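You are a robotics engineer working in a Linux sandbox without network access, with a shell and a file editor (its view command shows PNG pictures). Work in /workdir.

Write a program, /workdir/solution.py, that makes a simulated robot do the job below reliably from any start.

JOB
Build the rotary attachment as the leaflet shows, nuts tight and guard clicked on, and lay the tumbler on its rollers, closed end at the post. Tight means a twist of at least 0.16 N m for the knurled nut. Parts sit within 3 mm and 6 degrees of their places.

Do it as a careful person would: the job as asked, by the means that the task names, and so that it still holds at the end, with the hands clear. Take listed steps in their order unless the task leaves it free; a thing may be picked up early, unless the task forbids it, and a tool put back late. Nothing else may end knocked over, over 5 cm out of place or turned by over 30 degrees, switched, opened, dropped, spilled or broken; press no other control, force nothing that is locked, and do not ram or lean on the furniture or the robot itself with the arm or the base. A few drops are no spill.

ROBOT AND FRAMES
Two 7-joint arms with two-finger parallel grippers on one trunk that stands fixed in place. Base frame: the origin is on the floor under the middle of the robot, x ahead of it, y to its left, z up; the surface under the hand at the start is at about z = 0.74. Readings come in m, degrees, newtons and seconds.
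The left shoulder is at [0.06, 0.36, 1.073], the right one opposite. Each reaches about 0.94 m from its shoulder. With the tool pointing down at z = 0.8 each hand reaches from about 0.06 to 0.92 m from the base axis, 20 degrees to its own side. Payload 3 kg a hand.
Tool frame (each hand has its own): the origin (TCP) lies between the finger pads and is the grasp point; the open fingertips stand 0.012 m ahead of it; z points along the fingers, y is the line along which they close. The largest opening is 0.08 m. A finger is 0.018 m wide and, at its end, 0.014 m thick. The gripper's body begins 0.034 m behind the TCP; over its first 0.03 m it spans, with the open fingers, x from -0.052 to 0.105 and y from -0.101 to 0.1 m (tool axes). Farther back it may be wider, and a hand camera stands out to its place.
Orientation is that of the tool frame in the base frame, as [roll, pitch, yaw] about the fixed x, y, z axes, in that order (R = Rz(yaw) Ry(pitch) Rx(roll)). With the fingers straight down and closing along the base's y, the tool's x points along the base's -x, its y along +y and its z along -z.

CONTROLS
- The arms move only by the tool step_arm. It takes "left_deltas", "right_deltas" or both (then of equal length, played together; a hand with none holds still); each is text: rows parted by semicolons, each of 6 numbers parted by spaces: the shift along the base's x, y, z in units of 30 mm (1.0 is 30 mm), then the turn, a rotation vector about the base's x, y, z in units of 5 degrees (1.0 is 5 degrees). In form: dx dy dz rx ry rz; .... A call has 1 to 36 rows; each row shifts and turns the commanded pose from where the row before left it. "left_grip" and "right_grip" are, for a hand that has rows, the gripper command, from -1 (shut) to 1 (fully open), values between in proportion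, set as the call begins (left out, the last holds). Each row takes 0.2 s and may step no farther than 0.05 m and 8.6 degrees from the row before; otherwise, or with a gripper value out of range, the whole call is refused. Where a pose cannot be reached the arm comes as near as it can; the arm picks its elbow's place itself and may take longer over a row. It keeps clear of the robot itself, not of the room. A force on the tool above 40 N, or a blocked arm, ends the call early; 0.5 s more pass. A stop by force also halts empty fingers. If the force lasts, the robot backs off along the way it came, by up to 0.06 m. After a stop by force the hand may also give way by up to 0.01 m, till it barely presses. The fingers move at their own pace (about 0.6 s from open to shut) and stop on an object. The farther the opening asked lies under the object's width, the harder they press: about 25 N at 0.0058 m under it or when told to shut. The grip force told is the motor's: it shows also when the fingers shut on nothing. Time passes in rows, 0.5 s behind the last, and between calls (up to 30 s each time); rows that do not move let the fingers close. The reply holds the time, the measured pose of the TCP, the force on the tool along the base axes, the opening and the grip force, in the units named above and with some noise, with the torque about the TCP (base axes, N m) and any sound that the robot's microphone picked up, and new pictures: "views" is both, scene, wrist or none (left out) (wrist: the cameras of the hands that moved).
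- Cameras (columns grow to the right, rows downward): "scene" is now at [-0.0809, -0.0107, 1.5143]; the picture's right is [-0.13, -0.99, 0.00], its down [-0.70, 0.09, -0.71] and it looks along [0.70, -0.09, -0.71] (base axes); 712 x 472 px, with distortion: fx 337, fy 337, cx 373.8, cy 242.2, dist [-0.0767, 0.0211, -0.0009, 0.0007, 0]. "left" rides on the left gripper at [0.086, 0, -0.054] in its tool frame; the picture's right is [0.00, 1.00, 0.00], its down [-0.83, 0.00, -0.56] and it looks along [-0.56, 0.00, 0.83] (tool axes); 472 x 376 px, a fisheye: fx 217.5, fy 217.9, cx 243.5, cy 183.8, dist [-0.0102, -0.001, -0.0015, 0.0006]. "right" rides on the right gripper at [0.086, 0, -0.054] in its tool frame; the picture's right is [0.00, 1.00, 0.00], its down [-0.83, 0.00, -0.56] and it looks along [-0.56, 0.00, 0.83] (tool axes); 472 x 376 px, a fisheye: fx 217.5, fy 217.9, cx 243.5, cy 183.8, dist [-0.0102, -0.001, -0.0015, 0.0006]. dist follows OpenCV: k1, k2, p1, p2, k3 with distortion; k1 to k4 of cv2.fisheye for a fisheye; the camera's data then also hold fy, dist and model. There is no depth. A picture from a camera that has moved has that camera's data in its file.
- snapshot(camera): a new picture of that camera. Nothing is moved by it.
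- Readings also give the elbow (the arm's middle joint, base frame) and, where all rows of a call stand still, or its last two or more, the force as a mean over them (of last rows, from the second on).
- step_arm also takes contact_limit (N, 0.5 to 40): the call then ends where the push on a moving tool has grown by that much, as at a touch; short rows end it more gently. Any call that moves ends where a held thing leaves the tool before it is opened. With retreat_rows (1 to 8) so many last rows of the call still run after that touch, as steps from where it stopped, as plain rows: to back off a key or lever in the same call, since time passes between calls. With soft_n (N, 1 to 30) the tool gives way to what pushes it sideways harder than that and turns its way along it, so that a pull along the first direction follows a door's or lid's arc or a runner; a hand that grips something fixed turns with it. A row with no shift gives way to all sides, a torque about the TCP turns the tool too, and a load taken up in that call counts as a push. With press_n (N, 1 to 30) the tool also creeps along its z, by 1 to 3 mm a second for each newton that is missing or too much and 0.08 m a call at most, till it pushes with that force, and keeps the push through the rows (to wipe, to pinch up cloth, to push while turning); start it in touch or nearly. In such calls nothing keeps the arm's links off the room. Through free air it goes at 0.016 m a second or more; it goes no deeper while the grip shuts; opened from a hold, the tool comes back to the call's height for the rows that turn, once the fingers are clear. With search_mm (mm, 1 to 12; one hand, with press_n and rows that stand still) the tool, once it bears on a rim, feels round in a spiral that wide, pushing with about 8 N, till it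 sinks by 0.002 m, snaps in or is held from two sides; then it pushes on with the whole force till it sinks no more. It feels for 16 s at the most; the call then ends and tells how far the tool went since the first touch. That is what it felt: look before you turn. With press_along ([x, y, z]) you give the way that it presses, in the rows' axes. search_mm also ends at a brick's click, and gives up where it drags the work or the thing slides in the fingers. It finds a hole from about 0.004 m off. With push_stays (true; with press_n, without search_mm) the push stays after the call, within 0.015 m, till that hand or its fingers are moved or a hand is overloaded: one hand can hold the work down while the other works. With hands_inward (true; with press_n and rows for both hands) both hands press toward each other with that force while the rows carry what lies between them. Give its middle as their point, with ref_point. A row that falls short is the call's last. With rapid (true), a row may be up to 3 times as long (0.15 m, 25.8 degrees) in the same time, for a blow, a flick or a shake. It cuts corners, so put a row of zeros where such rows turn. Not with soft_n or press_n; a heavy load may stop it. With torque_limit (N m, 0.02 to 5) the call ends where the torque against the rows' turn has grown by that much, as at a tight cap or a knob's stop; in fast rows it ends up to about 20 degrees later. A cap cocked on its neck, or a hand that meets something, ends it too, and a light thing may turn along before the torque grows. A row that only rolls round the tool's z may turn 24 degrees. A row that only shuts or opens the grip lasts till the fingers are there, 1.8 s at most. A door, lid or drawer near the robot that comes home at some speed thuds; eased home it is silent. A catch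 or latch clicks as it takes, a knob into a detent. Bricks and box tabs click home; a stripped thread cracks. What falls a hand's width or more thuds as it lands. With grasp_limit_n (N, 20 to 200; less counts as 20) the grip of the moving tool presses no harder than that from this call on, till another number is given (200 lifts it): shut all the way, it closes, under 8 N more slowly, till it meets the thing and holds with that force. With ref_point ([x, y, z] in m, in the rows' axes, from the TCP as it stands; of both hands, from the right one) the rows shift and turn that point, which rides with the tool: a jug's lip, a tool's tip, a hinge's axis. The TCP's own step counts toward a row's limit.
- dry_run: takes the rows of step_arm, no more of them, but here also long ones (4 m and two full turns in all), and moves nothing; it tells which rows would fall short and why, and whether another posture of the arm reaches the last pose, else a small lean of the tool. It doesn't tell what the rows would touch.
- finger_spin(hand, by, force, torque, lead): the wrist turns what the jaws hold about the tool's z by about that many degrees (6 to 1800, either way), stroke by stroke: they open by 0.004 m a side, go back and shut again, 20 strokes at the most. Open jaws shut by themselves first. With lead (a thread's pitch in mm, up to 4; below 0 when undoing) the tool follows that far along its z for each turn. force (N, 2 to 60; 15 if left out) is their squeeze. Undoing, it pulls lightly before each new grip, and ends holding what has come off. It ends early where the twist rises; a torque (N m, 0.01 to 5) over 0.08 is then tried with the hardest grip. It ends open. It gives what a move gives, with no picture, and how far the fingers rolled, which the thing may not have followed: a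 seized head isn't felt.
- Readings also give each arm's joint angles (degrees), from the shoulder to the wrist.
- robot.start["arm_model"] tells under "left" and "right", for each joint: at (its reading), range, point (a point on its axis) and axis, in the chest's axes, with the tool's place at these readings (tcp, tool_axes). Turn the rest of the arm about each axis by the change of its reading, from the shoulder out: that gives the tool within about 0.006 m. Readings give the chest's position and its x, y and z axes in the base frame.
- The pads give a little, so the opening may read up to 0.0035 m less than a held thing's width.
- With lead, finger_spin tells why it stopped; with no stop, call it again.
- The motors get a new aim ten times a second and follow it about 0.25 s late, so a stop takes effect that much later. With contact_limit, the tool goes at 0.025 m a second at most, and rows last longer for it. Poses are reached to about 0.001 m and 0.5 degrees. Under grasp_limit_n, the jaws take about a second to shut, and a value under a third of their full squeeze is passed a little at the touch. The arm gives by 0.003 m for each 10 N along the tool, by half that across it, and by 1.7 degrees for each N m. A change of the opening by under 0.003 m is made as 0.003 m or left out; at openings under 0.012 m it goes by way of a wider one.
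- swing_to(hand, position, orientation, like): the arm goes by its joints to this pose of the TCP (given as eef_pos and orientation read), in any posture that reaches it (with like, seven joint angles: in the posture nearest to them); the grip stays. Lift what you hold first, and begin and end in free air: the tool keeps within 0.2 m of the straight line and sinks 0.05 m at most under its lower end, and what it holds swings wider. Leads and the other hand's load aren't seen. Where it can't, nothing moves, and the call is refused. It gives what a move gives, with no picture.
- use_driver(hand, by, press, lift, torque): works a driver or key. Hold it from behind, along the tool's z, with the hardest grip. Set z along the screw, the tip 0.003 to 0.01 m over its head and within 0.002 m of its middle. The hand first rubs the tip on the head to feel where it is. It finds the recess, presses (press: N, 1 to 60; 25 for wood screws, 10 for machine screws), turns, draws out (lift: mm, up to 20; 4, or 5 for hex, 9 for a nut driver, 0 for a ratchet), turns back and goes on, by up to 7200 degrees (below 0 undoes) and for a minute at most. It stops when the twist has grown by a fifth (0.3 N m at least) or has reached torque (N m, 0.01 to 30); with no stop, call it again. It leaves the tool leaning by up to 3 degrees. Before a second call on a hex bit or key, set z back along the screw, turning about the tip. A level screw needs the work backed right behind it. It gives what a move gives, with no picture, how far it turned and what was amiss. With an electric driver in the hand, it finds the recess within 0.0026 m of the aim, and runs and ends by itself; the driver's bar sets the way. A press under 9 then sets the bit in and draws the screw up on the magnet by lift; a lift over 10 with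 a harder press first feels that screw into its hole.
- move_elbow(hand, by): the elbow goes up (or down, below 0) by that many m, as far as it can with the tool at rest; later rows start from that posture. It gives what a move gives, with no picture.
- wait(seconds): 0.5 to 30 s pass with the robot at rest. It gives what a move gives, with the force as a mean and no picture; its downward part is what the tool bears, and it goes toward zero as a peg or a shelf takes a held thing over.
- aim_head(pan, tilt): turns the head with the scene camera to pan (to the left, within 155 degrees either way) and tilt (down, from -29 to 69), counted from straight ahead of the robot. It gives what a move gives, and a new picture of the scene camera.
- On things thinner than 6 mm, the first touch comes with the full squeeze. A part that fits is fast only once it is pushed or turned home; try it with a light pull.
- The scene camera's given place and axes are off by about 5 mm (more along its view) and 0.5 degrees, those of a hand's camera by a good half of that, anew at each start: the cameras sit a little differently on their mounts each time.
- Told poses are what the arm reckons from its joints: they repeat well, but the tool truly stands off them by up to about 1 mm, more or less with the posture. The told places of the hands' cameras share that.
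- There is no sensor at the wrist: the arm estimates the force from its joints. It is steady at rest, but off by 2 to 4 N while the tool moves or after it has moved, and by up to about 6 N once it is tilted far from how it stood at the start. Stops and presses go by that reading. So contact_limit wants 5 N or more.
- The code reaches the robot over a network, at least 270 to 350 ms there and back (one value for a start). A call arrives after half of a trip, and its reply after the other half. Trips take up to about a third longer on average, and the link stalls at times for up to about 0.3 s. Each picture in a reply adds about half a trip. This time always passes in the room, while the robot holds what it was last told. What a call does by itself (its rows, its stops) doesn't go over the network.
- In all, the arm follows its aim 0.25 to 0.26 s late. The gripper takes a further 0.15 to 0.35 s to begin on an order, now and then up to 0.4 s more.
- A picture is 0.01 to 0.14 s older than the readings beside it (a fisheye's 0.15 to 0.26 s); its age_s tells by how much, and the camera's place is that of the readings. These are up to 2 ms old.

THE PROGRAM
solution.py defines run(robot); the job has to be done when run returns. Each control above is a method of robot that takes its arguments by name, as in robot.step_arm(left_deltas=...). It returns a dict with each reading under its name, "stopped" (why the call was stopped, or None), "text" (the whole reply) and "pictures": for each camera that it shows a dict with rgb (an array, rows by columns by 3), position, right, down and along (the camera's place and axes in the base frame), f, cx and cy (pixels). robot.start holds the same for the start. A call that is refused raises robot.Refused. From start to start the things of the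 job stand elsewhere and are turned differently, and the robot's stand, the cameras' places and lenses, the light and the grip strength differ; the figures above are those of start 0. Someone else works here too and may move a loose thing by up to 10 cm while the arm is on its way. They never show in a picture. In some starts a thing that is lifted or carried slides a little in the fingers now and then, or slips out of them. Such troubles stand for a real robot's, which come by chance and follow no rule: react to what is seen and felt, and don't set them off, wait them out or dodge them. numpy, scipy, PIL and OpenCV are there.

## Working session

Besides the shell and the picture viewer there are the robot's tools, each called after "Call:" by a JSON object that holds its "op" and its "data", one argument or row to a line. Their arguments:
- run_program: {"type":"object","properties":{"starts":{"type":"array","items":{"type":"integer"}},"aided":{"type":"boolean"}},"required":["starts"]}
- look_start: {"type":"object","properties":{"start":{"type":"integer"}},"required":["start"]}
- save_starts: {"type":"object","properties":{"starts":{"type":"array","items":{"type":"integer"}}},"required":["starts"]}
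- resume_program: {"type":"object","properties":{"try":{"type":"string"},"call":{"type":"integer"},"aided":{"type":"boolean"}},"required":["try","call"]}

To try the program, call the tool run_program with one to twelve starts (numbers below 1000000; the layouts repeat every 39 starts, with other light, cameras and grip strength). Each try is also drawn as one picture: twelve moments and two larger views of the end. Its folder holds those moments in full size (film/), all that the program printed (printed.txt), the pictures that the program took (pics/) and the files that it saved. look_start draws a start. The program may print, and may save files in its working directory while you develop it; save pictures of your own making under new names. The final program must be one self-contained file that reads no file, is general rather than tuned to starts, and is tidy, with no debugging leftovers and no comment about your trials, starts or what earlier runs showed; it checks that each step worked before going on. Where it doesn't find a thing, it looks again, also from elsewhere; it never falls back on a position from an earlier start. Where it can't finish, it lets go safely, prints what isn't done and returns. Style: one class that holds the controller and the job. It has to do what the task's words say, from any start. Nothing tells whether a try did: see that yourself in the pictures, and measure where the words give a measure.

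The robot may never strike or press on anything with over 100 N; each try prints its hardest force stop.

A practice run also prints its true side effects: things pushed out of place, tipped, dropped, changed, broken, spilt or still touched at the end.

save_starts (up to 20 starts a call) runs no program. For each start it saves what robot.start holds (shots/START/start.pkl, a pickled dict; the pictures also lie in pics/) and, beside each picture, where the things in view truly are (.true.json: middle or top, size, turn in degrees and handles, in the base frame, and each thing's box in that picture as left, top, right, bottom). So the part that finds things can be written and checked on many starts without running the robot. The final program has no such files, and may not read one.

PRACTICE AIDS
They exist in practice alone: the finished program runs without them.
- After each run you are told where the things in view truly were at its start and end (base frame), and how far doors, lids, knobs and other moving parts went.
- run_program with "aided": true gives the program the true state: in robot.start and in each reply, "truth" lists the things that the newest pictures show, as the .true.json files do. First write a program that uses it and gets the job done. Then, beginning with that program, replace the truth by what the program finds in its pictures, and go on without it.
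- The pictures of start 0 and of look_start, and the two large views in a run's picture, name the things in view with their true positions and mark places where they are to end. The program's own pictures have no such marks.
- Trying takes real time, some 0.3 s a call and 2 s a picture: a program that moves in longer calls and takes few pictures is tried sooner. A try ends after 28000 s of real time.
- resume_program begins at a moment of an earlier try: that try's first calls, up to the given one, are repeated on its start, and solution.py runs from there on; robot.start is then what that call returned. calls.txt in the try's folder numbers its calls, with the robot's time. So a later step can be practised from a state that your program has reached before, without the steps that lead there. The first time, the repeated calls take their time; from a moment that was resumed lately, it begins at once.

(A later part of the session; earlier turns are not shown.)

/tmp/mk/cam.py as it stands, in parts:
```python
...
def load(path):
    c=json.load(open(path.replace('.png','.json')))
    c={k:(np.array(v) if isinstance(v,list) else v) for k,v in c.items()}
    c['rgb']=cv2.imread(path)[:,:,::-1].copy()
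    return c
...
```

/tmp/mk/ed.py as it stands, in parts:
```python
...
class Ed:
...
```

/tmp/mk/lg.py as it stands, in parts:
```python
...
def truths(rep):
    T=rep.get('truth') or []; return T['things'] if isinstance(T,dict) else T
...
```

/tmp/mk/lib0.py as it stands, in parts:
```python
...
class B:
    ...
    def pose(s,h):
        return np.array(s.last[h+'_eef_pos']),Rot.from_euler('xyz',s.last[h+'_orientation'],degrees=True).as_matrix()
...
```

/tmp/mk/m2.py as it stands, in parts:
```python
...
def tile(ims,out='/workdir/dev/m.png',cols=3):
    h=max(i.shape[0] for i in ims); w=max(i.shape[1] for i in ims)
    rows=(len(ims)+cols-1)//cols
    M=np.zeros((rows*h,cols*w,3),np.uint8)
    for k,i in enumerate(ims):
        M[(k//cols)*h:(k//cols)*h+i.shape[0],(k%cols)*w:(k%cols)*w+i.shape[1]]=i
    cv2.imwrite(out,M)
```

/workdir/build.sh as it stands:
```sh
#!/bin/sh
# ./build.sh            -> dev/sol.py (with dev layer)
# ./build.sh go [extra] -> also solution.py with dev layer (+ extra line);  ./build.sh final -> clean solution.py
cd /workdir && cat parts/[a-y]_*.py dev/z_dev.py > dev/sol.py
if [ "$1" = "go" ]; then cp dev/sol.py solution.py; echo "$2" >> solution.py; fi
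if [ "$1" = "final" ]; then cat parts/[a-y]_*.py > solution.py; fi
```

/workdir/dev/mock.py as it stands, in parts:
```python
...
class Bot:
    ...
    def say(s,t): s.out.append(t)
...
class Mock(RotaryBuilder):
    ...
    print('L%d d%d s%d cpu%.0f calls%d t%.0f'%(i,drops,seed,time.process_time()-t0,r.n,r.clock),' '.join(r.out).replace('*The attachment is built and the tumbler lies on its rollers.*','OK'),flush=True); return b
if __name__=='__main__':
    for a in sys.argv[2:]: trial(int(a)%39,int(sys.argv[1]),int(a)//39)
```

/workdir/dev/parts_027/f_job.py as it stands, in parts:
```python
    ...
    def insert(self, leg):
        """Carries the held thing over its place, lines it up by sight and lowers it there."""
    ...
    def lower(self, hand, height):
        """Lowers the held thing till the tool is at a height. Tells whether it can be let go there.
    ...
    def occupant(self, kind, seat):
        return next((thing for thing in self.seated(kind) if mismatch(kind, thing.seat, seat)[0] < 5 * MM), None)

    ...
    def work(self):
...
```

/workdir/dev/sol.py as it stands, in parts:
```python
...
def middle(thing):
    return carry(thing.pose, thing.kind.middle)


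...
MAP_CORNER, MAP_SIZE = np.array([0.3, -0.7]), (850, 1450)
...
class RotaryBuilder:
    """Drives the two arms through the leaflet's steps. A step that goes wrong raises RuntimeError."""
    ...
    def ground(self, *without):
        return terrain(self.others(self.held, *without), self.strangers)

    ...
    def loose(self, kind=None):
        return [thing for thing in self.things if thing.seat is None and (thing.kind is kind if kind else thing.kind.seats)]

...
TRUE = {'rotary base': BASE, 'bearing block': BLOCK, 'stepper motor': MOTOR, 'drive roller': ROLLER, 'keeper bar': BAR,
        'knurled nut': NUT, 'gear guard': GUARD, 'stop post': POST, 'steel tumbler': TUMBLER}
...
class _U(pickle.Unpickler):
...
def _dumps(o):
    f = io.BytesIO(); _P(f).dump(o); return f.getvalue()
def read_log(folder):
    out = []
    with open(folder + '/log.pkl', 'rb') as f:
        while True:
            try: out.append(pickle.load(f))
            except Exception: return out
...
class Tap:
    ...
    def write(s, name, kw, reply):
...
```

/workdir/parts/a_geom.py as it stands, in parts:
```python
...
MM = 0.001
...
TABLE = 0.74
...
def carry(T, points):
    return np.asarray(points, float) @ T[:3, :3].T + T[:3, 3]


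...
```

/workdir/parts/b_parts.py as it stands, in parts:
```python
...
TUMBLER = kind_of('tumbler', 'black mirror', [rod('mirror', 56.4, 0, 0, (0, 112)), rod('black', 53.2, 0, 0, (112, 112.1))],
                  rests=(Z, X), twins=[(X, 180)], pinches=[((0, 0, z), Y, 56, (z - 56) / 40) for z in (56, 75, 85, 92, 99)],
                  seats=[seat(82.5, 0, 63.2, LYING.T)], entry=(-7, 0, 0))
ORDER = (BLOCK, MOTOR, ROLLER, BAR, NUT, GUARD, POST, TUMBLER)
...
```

```bash
cd /workdir; cat > /tmp/e1.py <<'E'
import sys; sys.path.insert(0,'/workdir/dev')
from ed import Ed
with Ed('parts/f_job.py') as R:
    R('''        for tried, radius in enumerate((2.5, 3.5, 2.5, 4.5, None)):
''','''        for tried, (radius, leeway) in enumerate(((2.5, 3), (3.5, 3.5), (2.5, 5.5), (4.5, 5.5), (None, 5.5))):
''')
    R('''            if short < 2.5 * MM or radius is None or self.held.kind is TUMBLER:
                return short < 3.5 * MM
''','''            if short < leeway * MM or radius is None or self.held.kind is TUMBLER:
                return short < 5.5 * MM
''')
    R("contact_limit=23 + 3 * self.setbacks","contact_limit=25 + 3 * self.setbacks")
E
python /tmp/e1.py; ./build.sh; cd dev
cat > mk2.py <<'E'
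# states of the mock at the first time no hand has room:  mk2.py DROPS:layout ...
from mock import *
import pickle
class Stop(BaseException): pass
def boom(s,t): raise Stop
Mock.drag=boom; ims=[]
for a in sys.argv[1:]:
    d,i=map(int,a.split(':')); r=Bot(i%39,d,i//39+1000*(i%39)); b=Mock(r)
    try: b.work(); print(a,'no stop'); continue
    except Stop: pass
    for t in b.things: vars(t).pop('relief',None)
    open('/tmp/st%d_%d.pkl'%(d,i),'wb').write(sol._dumps({k:v for k,v in vars(b).items() if k!='robot'}))
E
cat > mk3.py <<'E'
from mock import *
import io
def load_state(a):
    b=RotaryBuilder(Fake); vars(b).update(sol._U(io.BytesIO(open('/tmp/st%s.pkl'%a.replace(':','_'),'rb').read())).load()); return b
def todo(b): return next((k,s) for k in ORDER for s in sorted(k.seats,key=lambda s:(s[0,3]>0,-(b.base.pose@s)[0,3])) if not b.occupant(k,s))
if __name__=='__main__':
    ims=[]
    for a in sys.argv[1:]:
        b=load_state(a); k,s=todo(b); H=b.ground().bare; i,j=((b.base.pose[:2,3]-MAP_CORNER)/MM).astype(int)
        im=cv2.applyColorMap(np.clip((H-TABLE)/0.07*255,0,255).astype(np.uint8),cv2.COLORMAP_JET)
        for t in b.loose(k): cv2.polylines(im,[cv2.convexHull(((carry(t.pose,k.skin)[:,1::-1]-MAP_CORNER[::-1])/MM).astype(np.int32))],True,(255,255,255),1); print(a,say(t))
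        im=im[i-130:i+150,j-230:j+230][::-1,::-1].copy(); cv2.putText(im,a,(3,14),0,.5,(0,255,255),1); ims.append(im)
    tile(ims,cols=3)
E
export OMP_NUM_THREADS=1; python mk2.py 2:40 2:43 2:49 1:3 & python mk2.py 2:57 2:105 2:7 1:16; wait; python mk3.py $(ls /tmp/st?_*.pkl | sed 's/.*st//; s/.pkl//; s/_/:/')
```

```text
1:16 bearing block [930.  268.  757.5] yaw   56.0 tilt   0.0 q 0.80 n -1
1:16 bearing block [837.5   2.7 761.3] yaw  -75.7 tilt  90.0 q 0.80 n -1
1:3 keeper bar    [647.  71. 750.] yaw  -93.0 tilt   0.0 q 0.80 n -1
1:3 keeper bar    [847.9 -12.1 758.6] yaw    3.0 tilt   0.0 q 0.80 n -1
2:105 keeper bar    [798.3 -58.8 761.3] yaw   -0.7 tilt  90.0 q 0.80 n -1
2:40 keeper bar    [873.4 264.9 745.3] yaw -172.4 tilt   0.0 q 0.80 n -1
2:43 knurled nut   [629.   41.  752.5] yaw   -1.0 tilt   0.0 q 0.80 n -1
2:43 knurled nut   [790.4 132.2 760.9] yaw   88.2 tilt   0.0 q 0.80 n -1
2:49 keeper bar    [808.9 179.9 745.3] yaw  174.9 tilt   0.0 q 0.80 n -1
2:57 keeper bar    [817.5 -21.4 745.3] yaw  -11.0 tilt   0.0 q 0.80 n -1
2:7 keeper bar    [729.1  65.6 745.3] yaw   -4.1 tilt   0.0 q 0.80 n -1
```

View /workdir/dev/m.png

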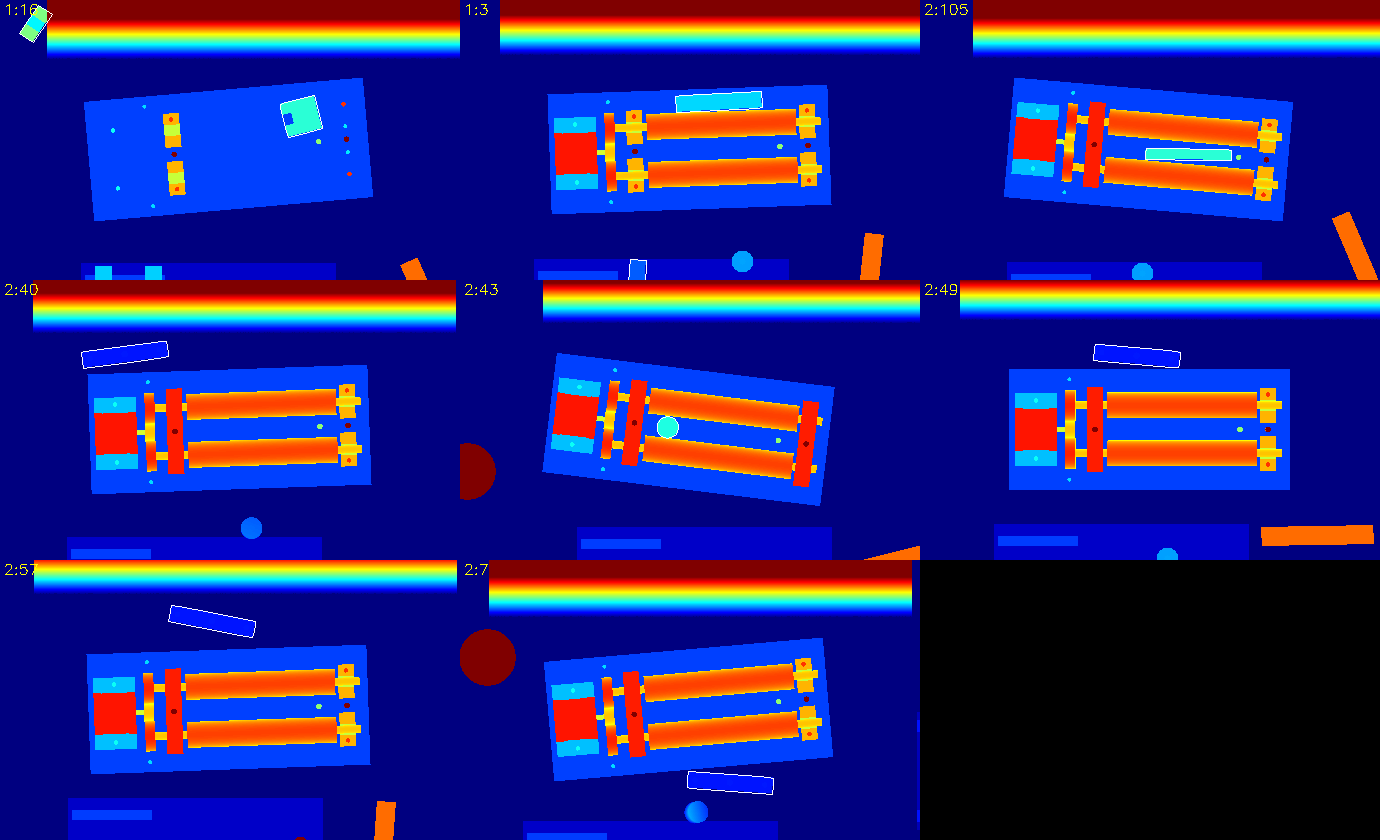

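```bash
cd /workdir/dev; cat > mv1.py <<'E'
from lg import *
import sol,io
for r in sorted(glob.glob('/workdir/runs/02[67]_*')+glob.glob('/workdir/runs/022_*')+glob.glob('/workdir/runs/020_*')) if len(sys.argv)<2 else sorted(glob.glob('/workdir/runs/%s_*'%sys.argv[1])):
    L=read_log(r); out=[]; slips=[int(l.split()[0]) for l in open(r+'/trace.txt') if 'slipped out' in l]; told=set()
    for e in L:
        T=truths(e['reply'])
        if not T or not e['reply']['pictures'] or any(0<=e['n']-s<30 for s in slips): continue
        try: st=sol._U(io.BytesIO(e['state'])).load()
        except Exception: continue
        if st['held'] is not None or 'let_go' in e['stack'] or 'survey' in e['stack']: continue
        for t in T:
            k=TRUE.get(t['name'])
            mine=[u for u in st['things'] if u.kind is k]
            if not mine or len(mine)<len(k.seats): continue
            d=min(np.linalg.norm(middle(u)-t['centre']) for u in mine); key=(k.name,)+tuple(np.round(np.array(t['centre'])*50))
            if d>.012 and key not in told: told.add(key); out.append('%d %s %.0f %s'%(e['n'],k.name.split()[-1],d*1e3,'>'.join(e['stack'].split('>')[-2:])))
    if out: print(r[-12:],'; '.join(out[:5]))
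E
python mv1.py
```

```text
/020_start81 261 base 22 tighten>twist; 261 block 31 tighten>twist; 261 block 43 tighten>twist; 261 block 28 tighten>twist; 261 block 28 tighten>twist
/020_start84 107 tumbler 15 take>travel; 111 tumbler 21 look_at>travel
/020_start93 64 block 22 look_at>travel
022_start120 279 bar 17 look_at>travel
022_start123 414 guard 55 look_at>travel; 433 guard 104 look_at>travel; 452 guard 23 look_at>travel; 459 guard 68 take>travel; 478 guard 51 look_at>travel
022_start125 109 block 13 look_at>travel; 143 motor 64 take>travel
022_start131 62 nut 30 take>travel
022_start144 335 bar 36 look_at>travel
026_start176 12 motor 16 take>travel
026_start181 369 post 15 look_at>travel
027_start189 196 nut 30 take>travel
027_start192 211 nut 12 look_at>travel
```

```bash
cd /workdir; cat dev/z_dev.py; cat dev/x_tow.py
```

```text
Run 018 (aided 1,7,8,15,16,37): 1,16 ok. Found: neighbour's grey parts beyond yellow tape missed by carve; nut stroke pivot drift drags base; sight_base fallback weak; tumbler q low (mirror/table edges); false 5deg slide on end-on block; far blocks need rough grasps; rollers in 37 need closing tilt. dev/v9.py = height map picture, v10.py stroke misses
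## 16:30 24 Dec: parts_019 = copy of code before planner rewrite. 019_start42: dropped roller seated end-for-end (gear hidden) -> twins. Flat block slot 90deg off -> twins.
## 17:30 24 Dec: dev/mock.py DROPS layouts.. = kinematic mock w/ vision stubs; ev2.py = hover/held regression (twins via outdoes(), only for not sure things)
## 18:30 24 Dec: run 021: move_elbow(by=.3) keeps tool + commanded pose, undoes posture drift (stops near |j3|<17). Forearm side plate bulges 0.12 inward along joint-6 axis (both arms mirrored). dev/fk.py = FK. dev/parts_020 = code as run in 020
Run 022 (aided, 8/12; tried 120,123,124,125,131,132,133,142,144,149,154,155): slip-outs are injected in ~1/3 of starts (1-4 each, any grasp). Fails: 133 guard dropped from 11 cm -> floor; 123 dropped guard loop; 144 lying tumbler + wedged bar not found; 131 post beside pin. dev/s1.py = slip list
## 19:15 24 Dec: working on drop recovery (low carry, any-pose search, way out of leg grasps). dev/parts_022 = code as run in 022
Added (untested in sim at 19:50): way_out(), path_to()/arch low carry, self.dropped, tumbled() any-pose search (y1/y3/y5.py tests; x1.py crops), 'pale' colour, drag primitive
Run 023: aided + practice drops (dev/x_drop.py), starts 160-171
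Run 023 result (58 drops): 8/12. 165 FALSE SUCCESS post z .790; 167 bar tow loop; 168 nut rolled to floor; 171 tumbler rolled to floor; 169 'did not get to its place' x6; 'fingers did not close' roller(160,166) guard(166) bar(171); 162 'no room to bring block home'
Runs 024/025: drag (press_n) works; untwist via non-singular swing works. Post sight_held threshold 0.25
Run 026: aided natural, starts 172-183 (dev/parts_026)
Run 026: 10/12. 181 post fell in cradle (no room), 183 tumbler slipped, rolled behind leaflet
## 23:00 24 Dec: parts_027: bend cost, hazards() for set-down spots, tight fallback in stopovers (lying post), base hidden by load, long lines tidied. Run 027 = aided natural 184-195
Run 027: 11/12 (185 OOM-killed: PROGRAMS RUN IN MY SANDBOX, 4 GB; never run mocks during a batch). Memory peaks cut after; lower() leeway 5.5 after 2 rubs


# ---- development layer (not part of the final file)
import pickle, io, os, time, traceback, zlib
KINDS = {k.name: k for k in (BASE, TRAY, LEAFLET, CRADLE) + ORDER}
TRUE = {'rotary base': BASE, 'bearing block': BLOCK, 'stepper motor': MOTOR, 'drive roller': ROLLER, 'keeper bar': BAR,
        'knurled nut': NUT, 'gear guard': GUARD, 'stop post': POST, 'steel tumbler': TUMBLER}
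class _P(pickle.Pickler):
    def persistent_id(self, o):
        if isinstance(o, Record) and getattr(o, 'name', None) in KINDS: return o.name
class _U(pickle.Unpickler):
    def persistent_load(self, n): return KINDS[n]
def _dumps(o):
    f = io.BytesIO(); _P(f).dump(o); return f.getvalue()
def read_log(folder):
    out = []
    with open(folder + '/log.pkl', 'rb') as f:
        while True:
            try: out.append(pickle.load(f))
            except Exception: return out
def reply_of(entry):
    r = dict(entry['reply']); r['pictures'] = {k: {**p, 'rgb': cv2.imdecode(p['rgb'], 1)} for k, p in (r.get('pictures') or {}).items()}; return r
def restore(b, log, n):
    """state as it was when call n had just been asked for"""
    es = [e for e in log if e['n'] <= n]
    vars(b).update(_U(io.BytesIO(es[-1]['state'])).load())
    maps = [e['maps'] for e in es if e['maps']]
    if maps: m = pickle.loads(zlib.decompress(maps[-1])); b.strangers, b.table_top, b.desk = m[0], m[1], m[-1]
    for t in b.things: vars(t).setdefault('sure',False)
    if b.held and not hasattr(b.held, 'taken'): b.held.taken = b.held.in_hand
class Tap:
    def __init__(s, robot): s.r = robot; s.start = robot.start; s.Refused = robot.Refused; s.n = 0; s.sig = None; s.f = open('log.pkl', 'wb'); s.truth = {}
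    def write(s, name, kw, reply):
        b = s.b; saved = [(t, vars(t).pop('relief', None)) for t in b.things + [b.held] * bool(b.held)]
        state = _dumps({k: v for k, v in vars(b).items() if k not in ('robot', 'reply', 'strangers', 'table_top', 'desk')})
        for t, r in saved:
            if r is not None: t.relief = r
        sig = None if b.strangers is None else float(b.strangers.sum(dtype=np.float64))
        maps = zlib.compress(pickle.dumps((b.strangers, b.table_top, b.desk)), 1) if sig != s.sig else None; s.sig = sig
        r = dict(reply); r['pictures'] = {k: {**p, 'rgb': cv2.imencode('.png', np.asarray(p['rgb']))[1]} for k, p in (r.get('pictures') or {}).items()}
        stack = '>'.join(f.name for f in traceback.extract_stack() if f.name in vars(RotaryBuilder) and f.name not in ('build', 'play', 'work', 'persist'))
        pickle.dump(dict(n=s.n, name=name, kw=kw, reply=r, state=state, maps=maps, stack=stack), s.f); s.f.flush()
    def __getattr__(s, name):
        def call(**kw):
            reply = getattr(s.r, name)(**kw); s.n += 1; s.write(name, kw, reply)
            if reply.get('stopped') and 'press_n' not in kw and 'contact_limit' not in kw: s.b.log(f'STOP {reply["stopped"]}')
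            return reply
        return call
def true_error(reply, thing):
    T = reply.get('truth') or []; T = T['things'] if isinstance(T, dict) else T
    c = [(middle(thing) - t['centre'], t) for t in T if TRUE.get(t['name']) is thing.kind]
    if not c: return ''
    d, t = min(c, key=lambda e: np.linalg.norm(e[0]))
    yaw = math.degrees(math.atan2(thing.pose[1, 0], thing.pose[0, 0]))
    return 'err %s yaw %.1f/%s tilt %.1f/%s' % (np.round(d / MM, 1), yaw, t['yaw'], angle(thing.pose[:3, 2], Z), t['tilt'])
class Dev(RotaryBuilder):
    def log(self, text):
        with open('trace.txt', 'a') as f: f.write(f'{self.robot.n:4d} {self.reply["clock"]:6.1f} {text}\n')
    def note(self, text):
        self.log('* %s' % text)
        if isinstance(text, ValueError): self.log(traceback.format_exc())
        if not str(text).endswith((': done','above its place')) and not str(text).startswith('press'): print(f'{self.robot.n} {str(text)[:110]}')
    def tell(self, tag, t): self.log('  %s %s q%.2f %s %s' % (tag, t.kind.name, getattr(t, 'quality', -1), np.round(middle(t) / MM).astype(int), true_error(self.reply, t)))
    def map_table(self, views):
        super().map_table(views)
        for t in self.things:
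            if t.kind is not CRADLE: self.tell('map', t)
    def recognise(self, thing, views):
        was = thing.pose; ok = super().recognise(thing, views); d, a = mismatch(thing.kind, was, thing.pose)
        self.tell('see%d(%s moved %.1f %.0f)' % (len(views), ok, d / MM, a), thing); return ok
    def sight_held(self, view):
        was = self.held.in_hand
        try: super().sight_held(view)
        finally: self.tell('held(slid %s %.1f)' % (np.round((carry(self.held.in_hand, self.held.kind.middle) - carry(was, self.held.kind.middle)) / MM, 1), mismatch(self.held.kind, was, self.held.in_hand)[1]), self.held)
    def sight_base(self, views, **k):
        was = self.base.pose; ok = super().sight_base(views, **k); self.tell('base(%s moved %s %.2f)' % (ok, np.round((self.base.pose - was)[:2, 3] / MM, 1), mismatch(BASE, was, self.base.pose)[1]), self.base); return ok
    def sits(self, thing, seat, views, within):
        ok = super().sits(thing, seat, views, within); self.tell('sits(%s off %.1f)' % (ok, thing.off / MM), thing); return ok
    def take(self, leg):
        self.log('take %s %s %s cost %.1f leans %s tight %d' % (leg.thing.kind.name, leg.hand, 'rough' if leg.rough else 'hop' if leg.stops else 'final', leg.cost, [round(angle(t[:3, 2], -Z)) for t in leg.tools if t is not None], leg.ground.slack))
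        return super().take(leg)
def run(robot):
    tap = Tap(robot); b = tap.b = Dev(tap); tap.write('start', {}, robot.start)
    if RESUME:
        restore(b, read_log('/workdir/runs/' + RESUME[0]), RESUME[1] + 1); tap.n = RESUME[1]
        for c in b.cameras.values(): vars(c).setdefault('mount', frame((0.086,0,-0.054),np.array([[0,1,0],[-0.8267,0,-0.5626],[-0.5626,0,0.8267]]).T))
    try: ENTRY(b)
    except Exception:
        b.log(traceback.format_exc()); print(traceback.format_exc()[-150:])
    print('end', tap.n, 'calls', b.reply['clock'], 's; cpu %.0f' % time.process_time())
ENTRY = lambda b: b.work()
RESUME = None
_drag = Dev.tow
def _tow(self, t):
    w = _drag(self, t); self.log('tow %s %s' % (t.kind.name, (w.hand, np.round(w.shift * 1e3), round(float(lean_of(w.tool)))) if np.isfinite(w.cost) else None)); return w
Dev.tow = _tow
```

```bash
cd /workdir && ./build.sh && cd dev && (time timeout 500 python mock.py 0 1 5 > /tmp/mock_a.txt 2>&1); tail -12 /tmp/mock_a.txt
```

```text
L1 d0 s0 cpu36 calls306 t742 blL0/0(1) blL7/7(1) tu>L22/22(11) blL15/15(3) tu>L0/0(12) bl>L7/7(6) blL7/7(1) moL7/7(2) roL15/15(2) roL23/22(6) baL0/0(3) baL15/15(2) nuL4/7(2) [L0 270 z14] nuL15/15(1) [L14 140 z17] guL7/7(2) poL7/7(0) tuL60/30(6) OK
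L5 d0 s0 cpu17 calls260 t622 blL7/7(1) blL7/7(1) tu>L22/22(8) blL7/7(2) blL0/0(1) moL0/0(0) roL7/7(3) roR7/9(3) baL7/7(9) baL0/0(1) nuL0/0(1) [L0 270 z14] nuL0/0(1) [L0 270 z14] guL0/0(2) poL0/0(0) tuL60/30(6) OK
real	0m49.322s
user	0m52.221s
sys	0m0.710s
```

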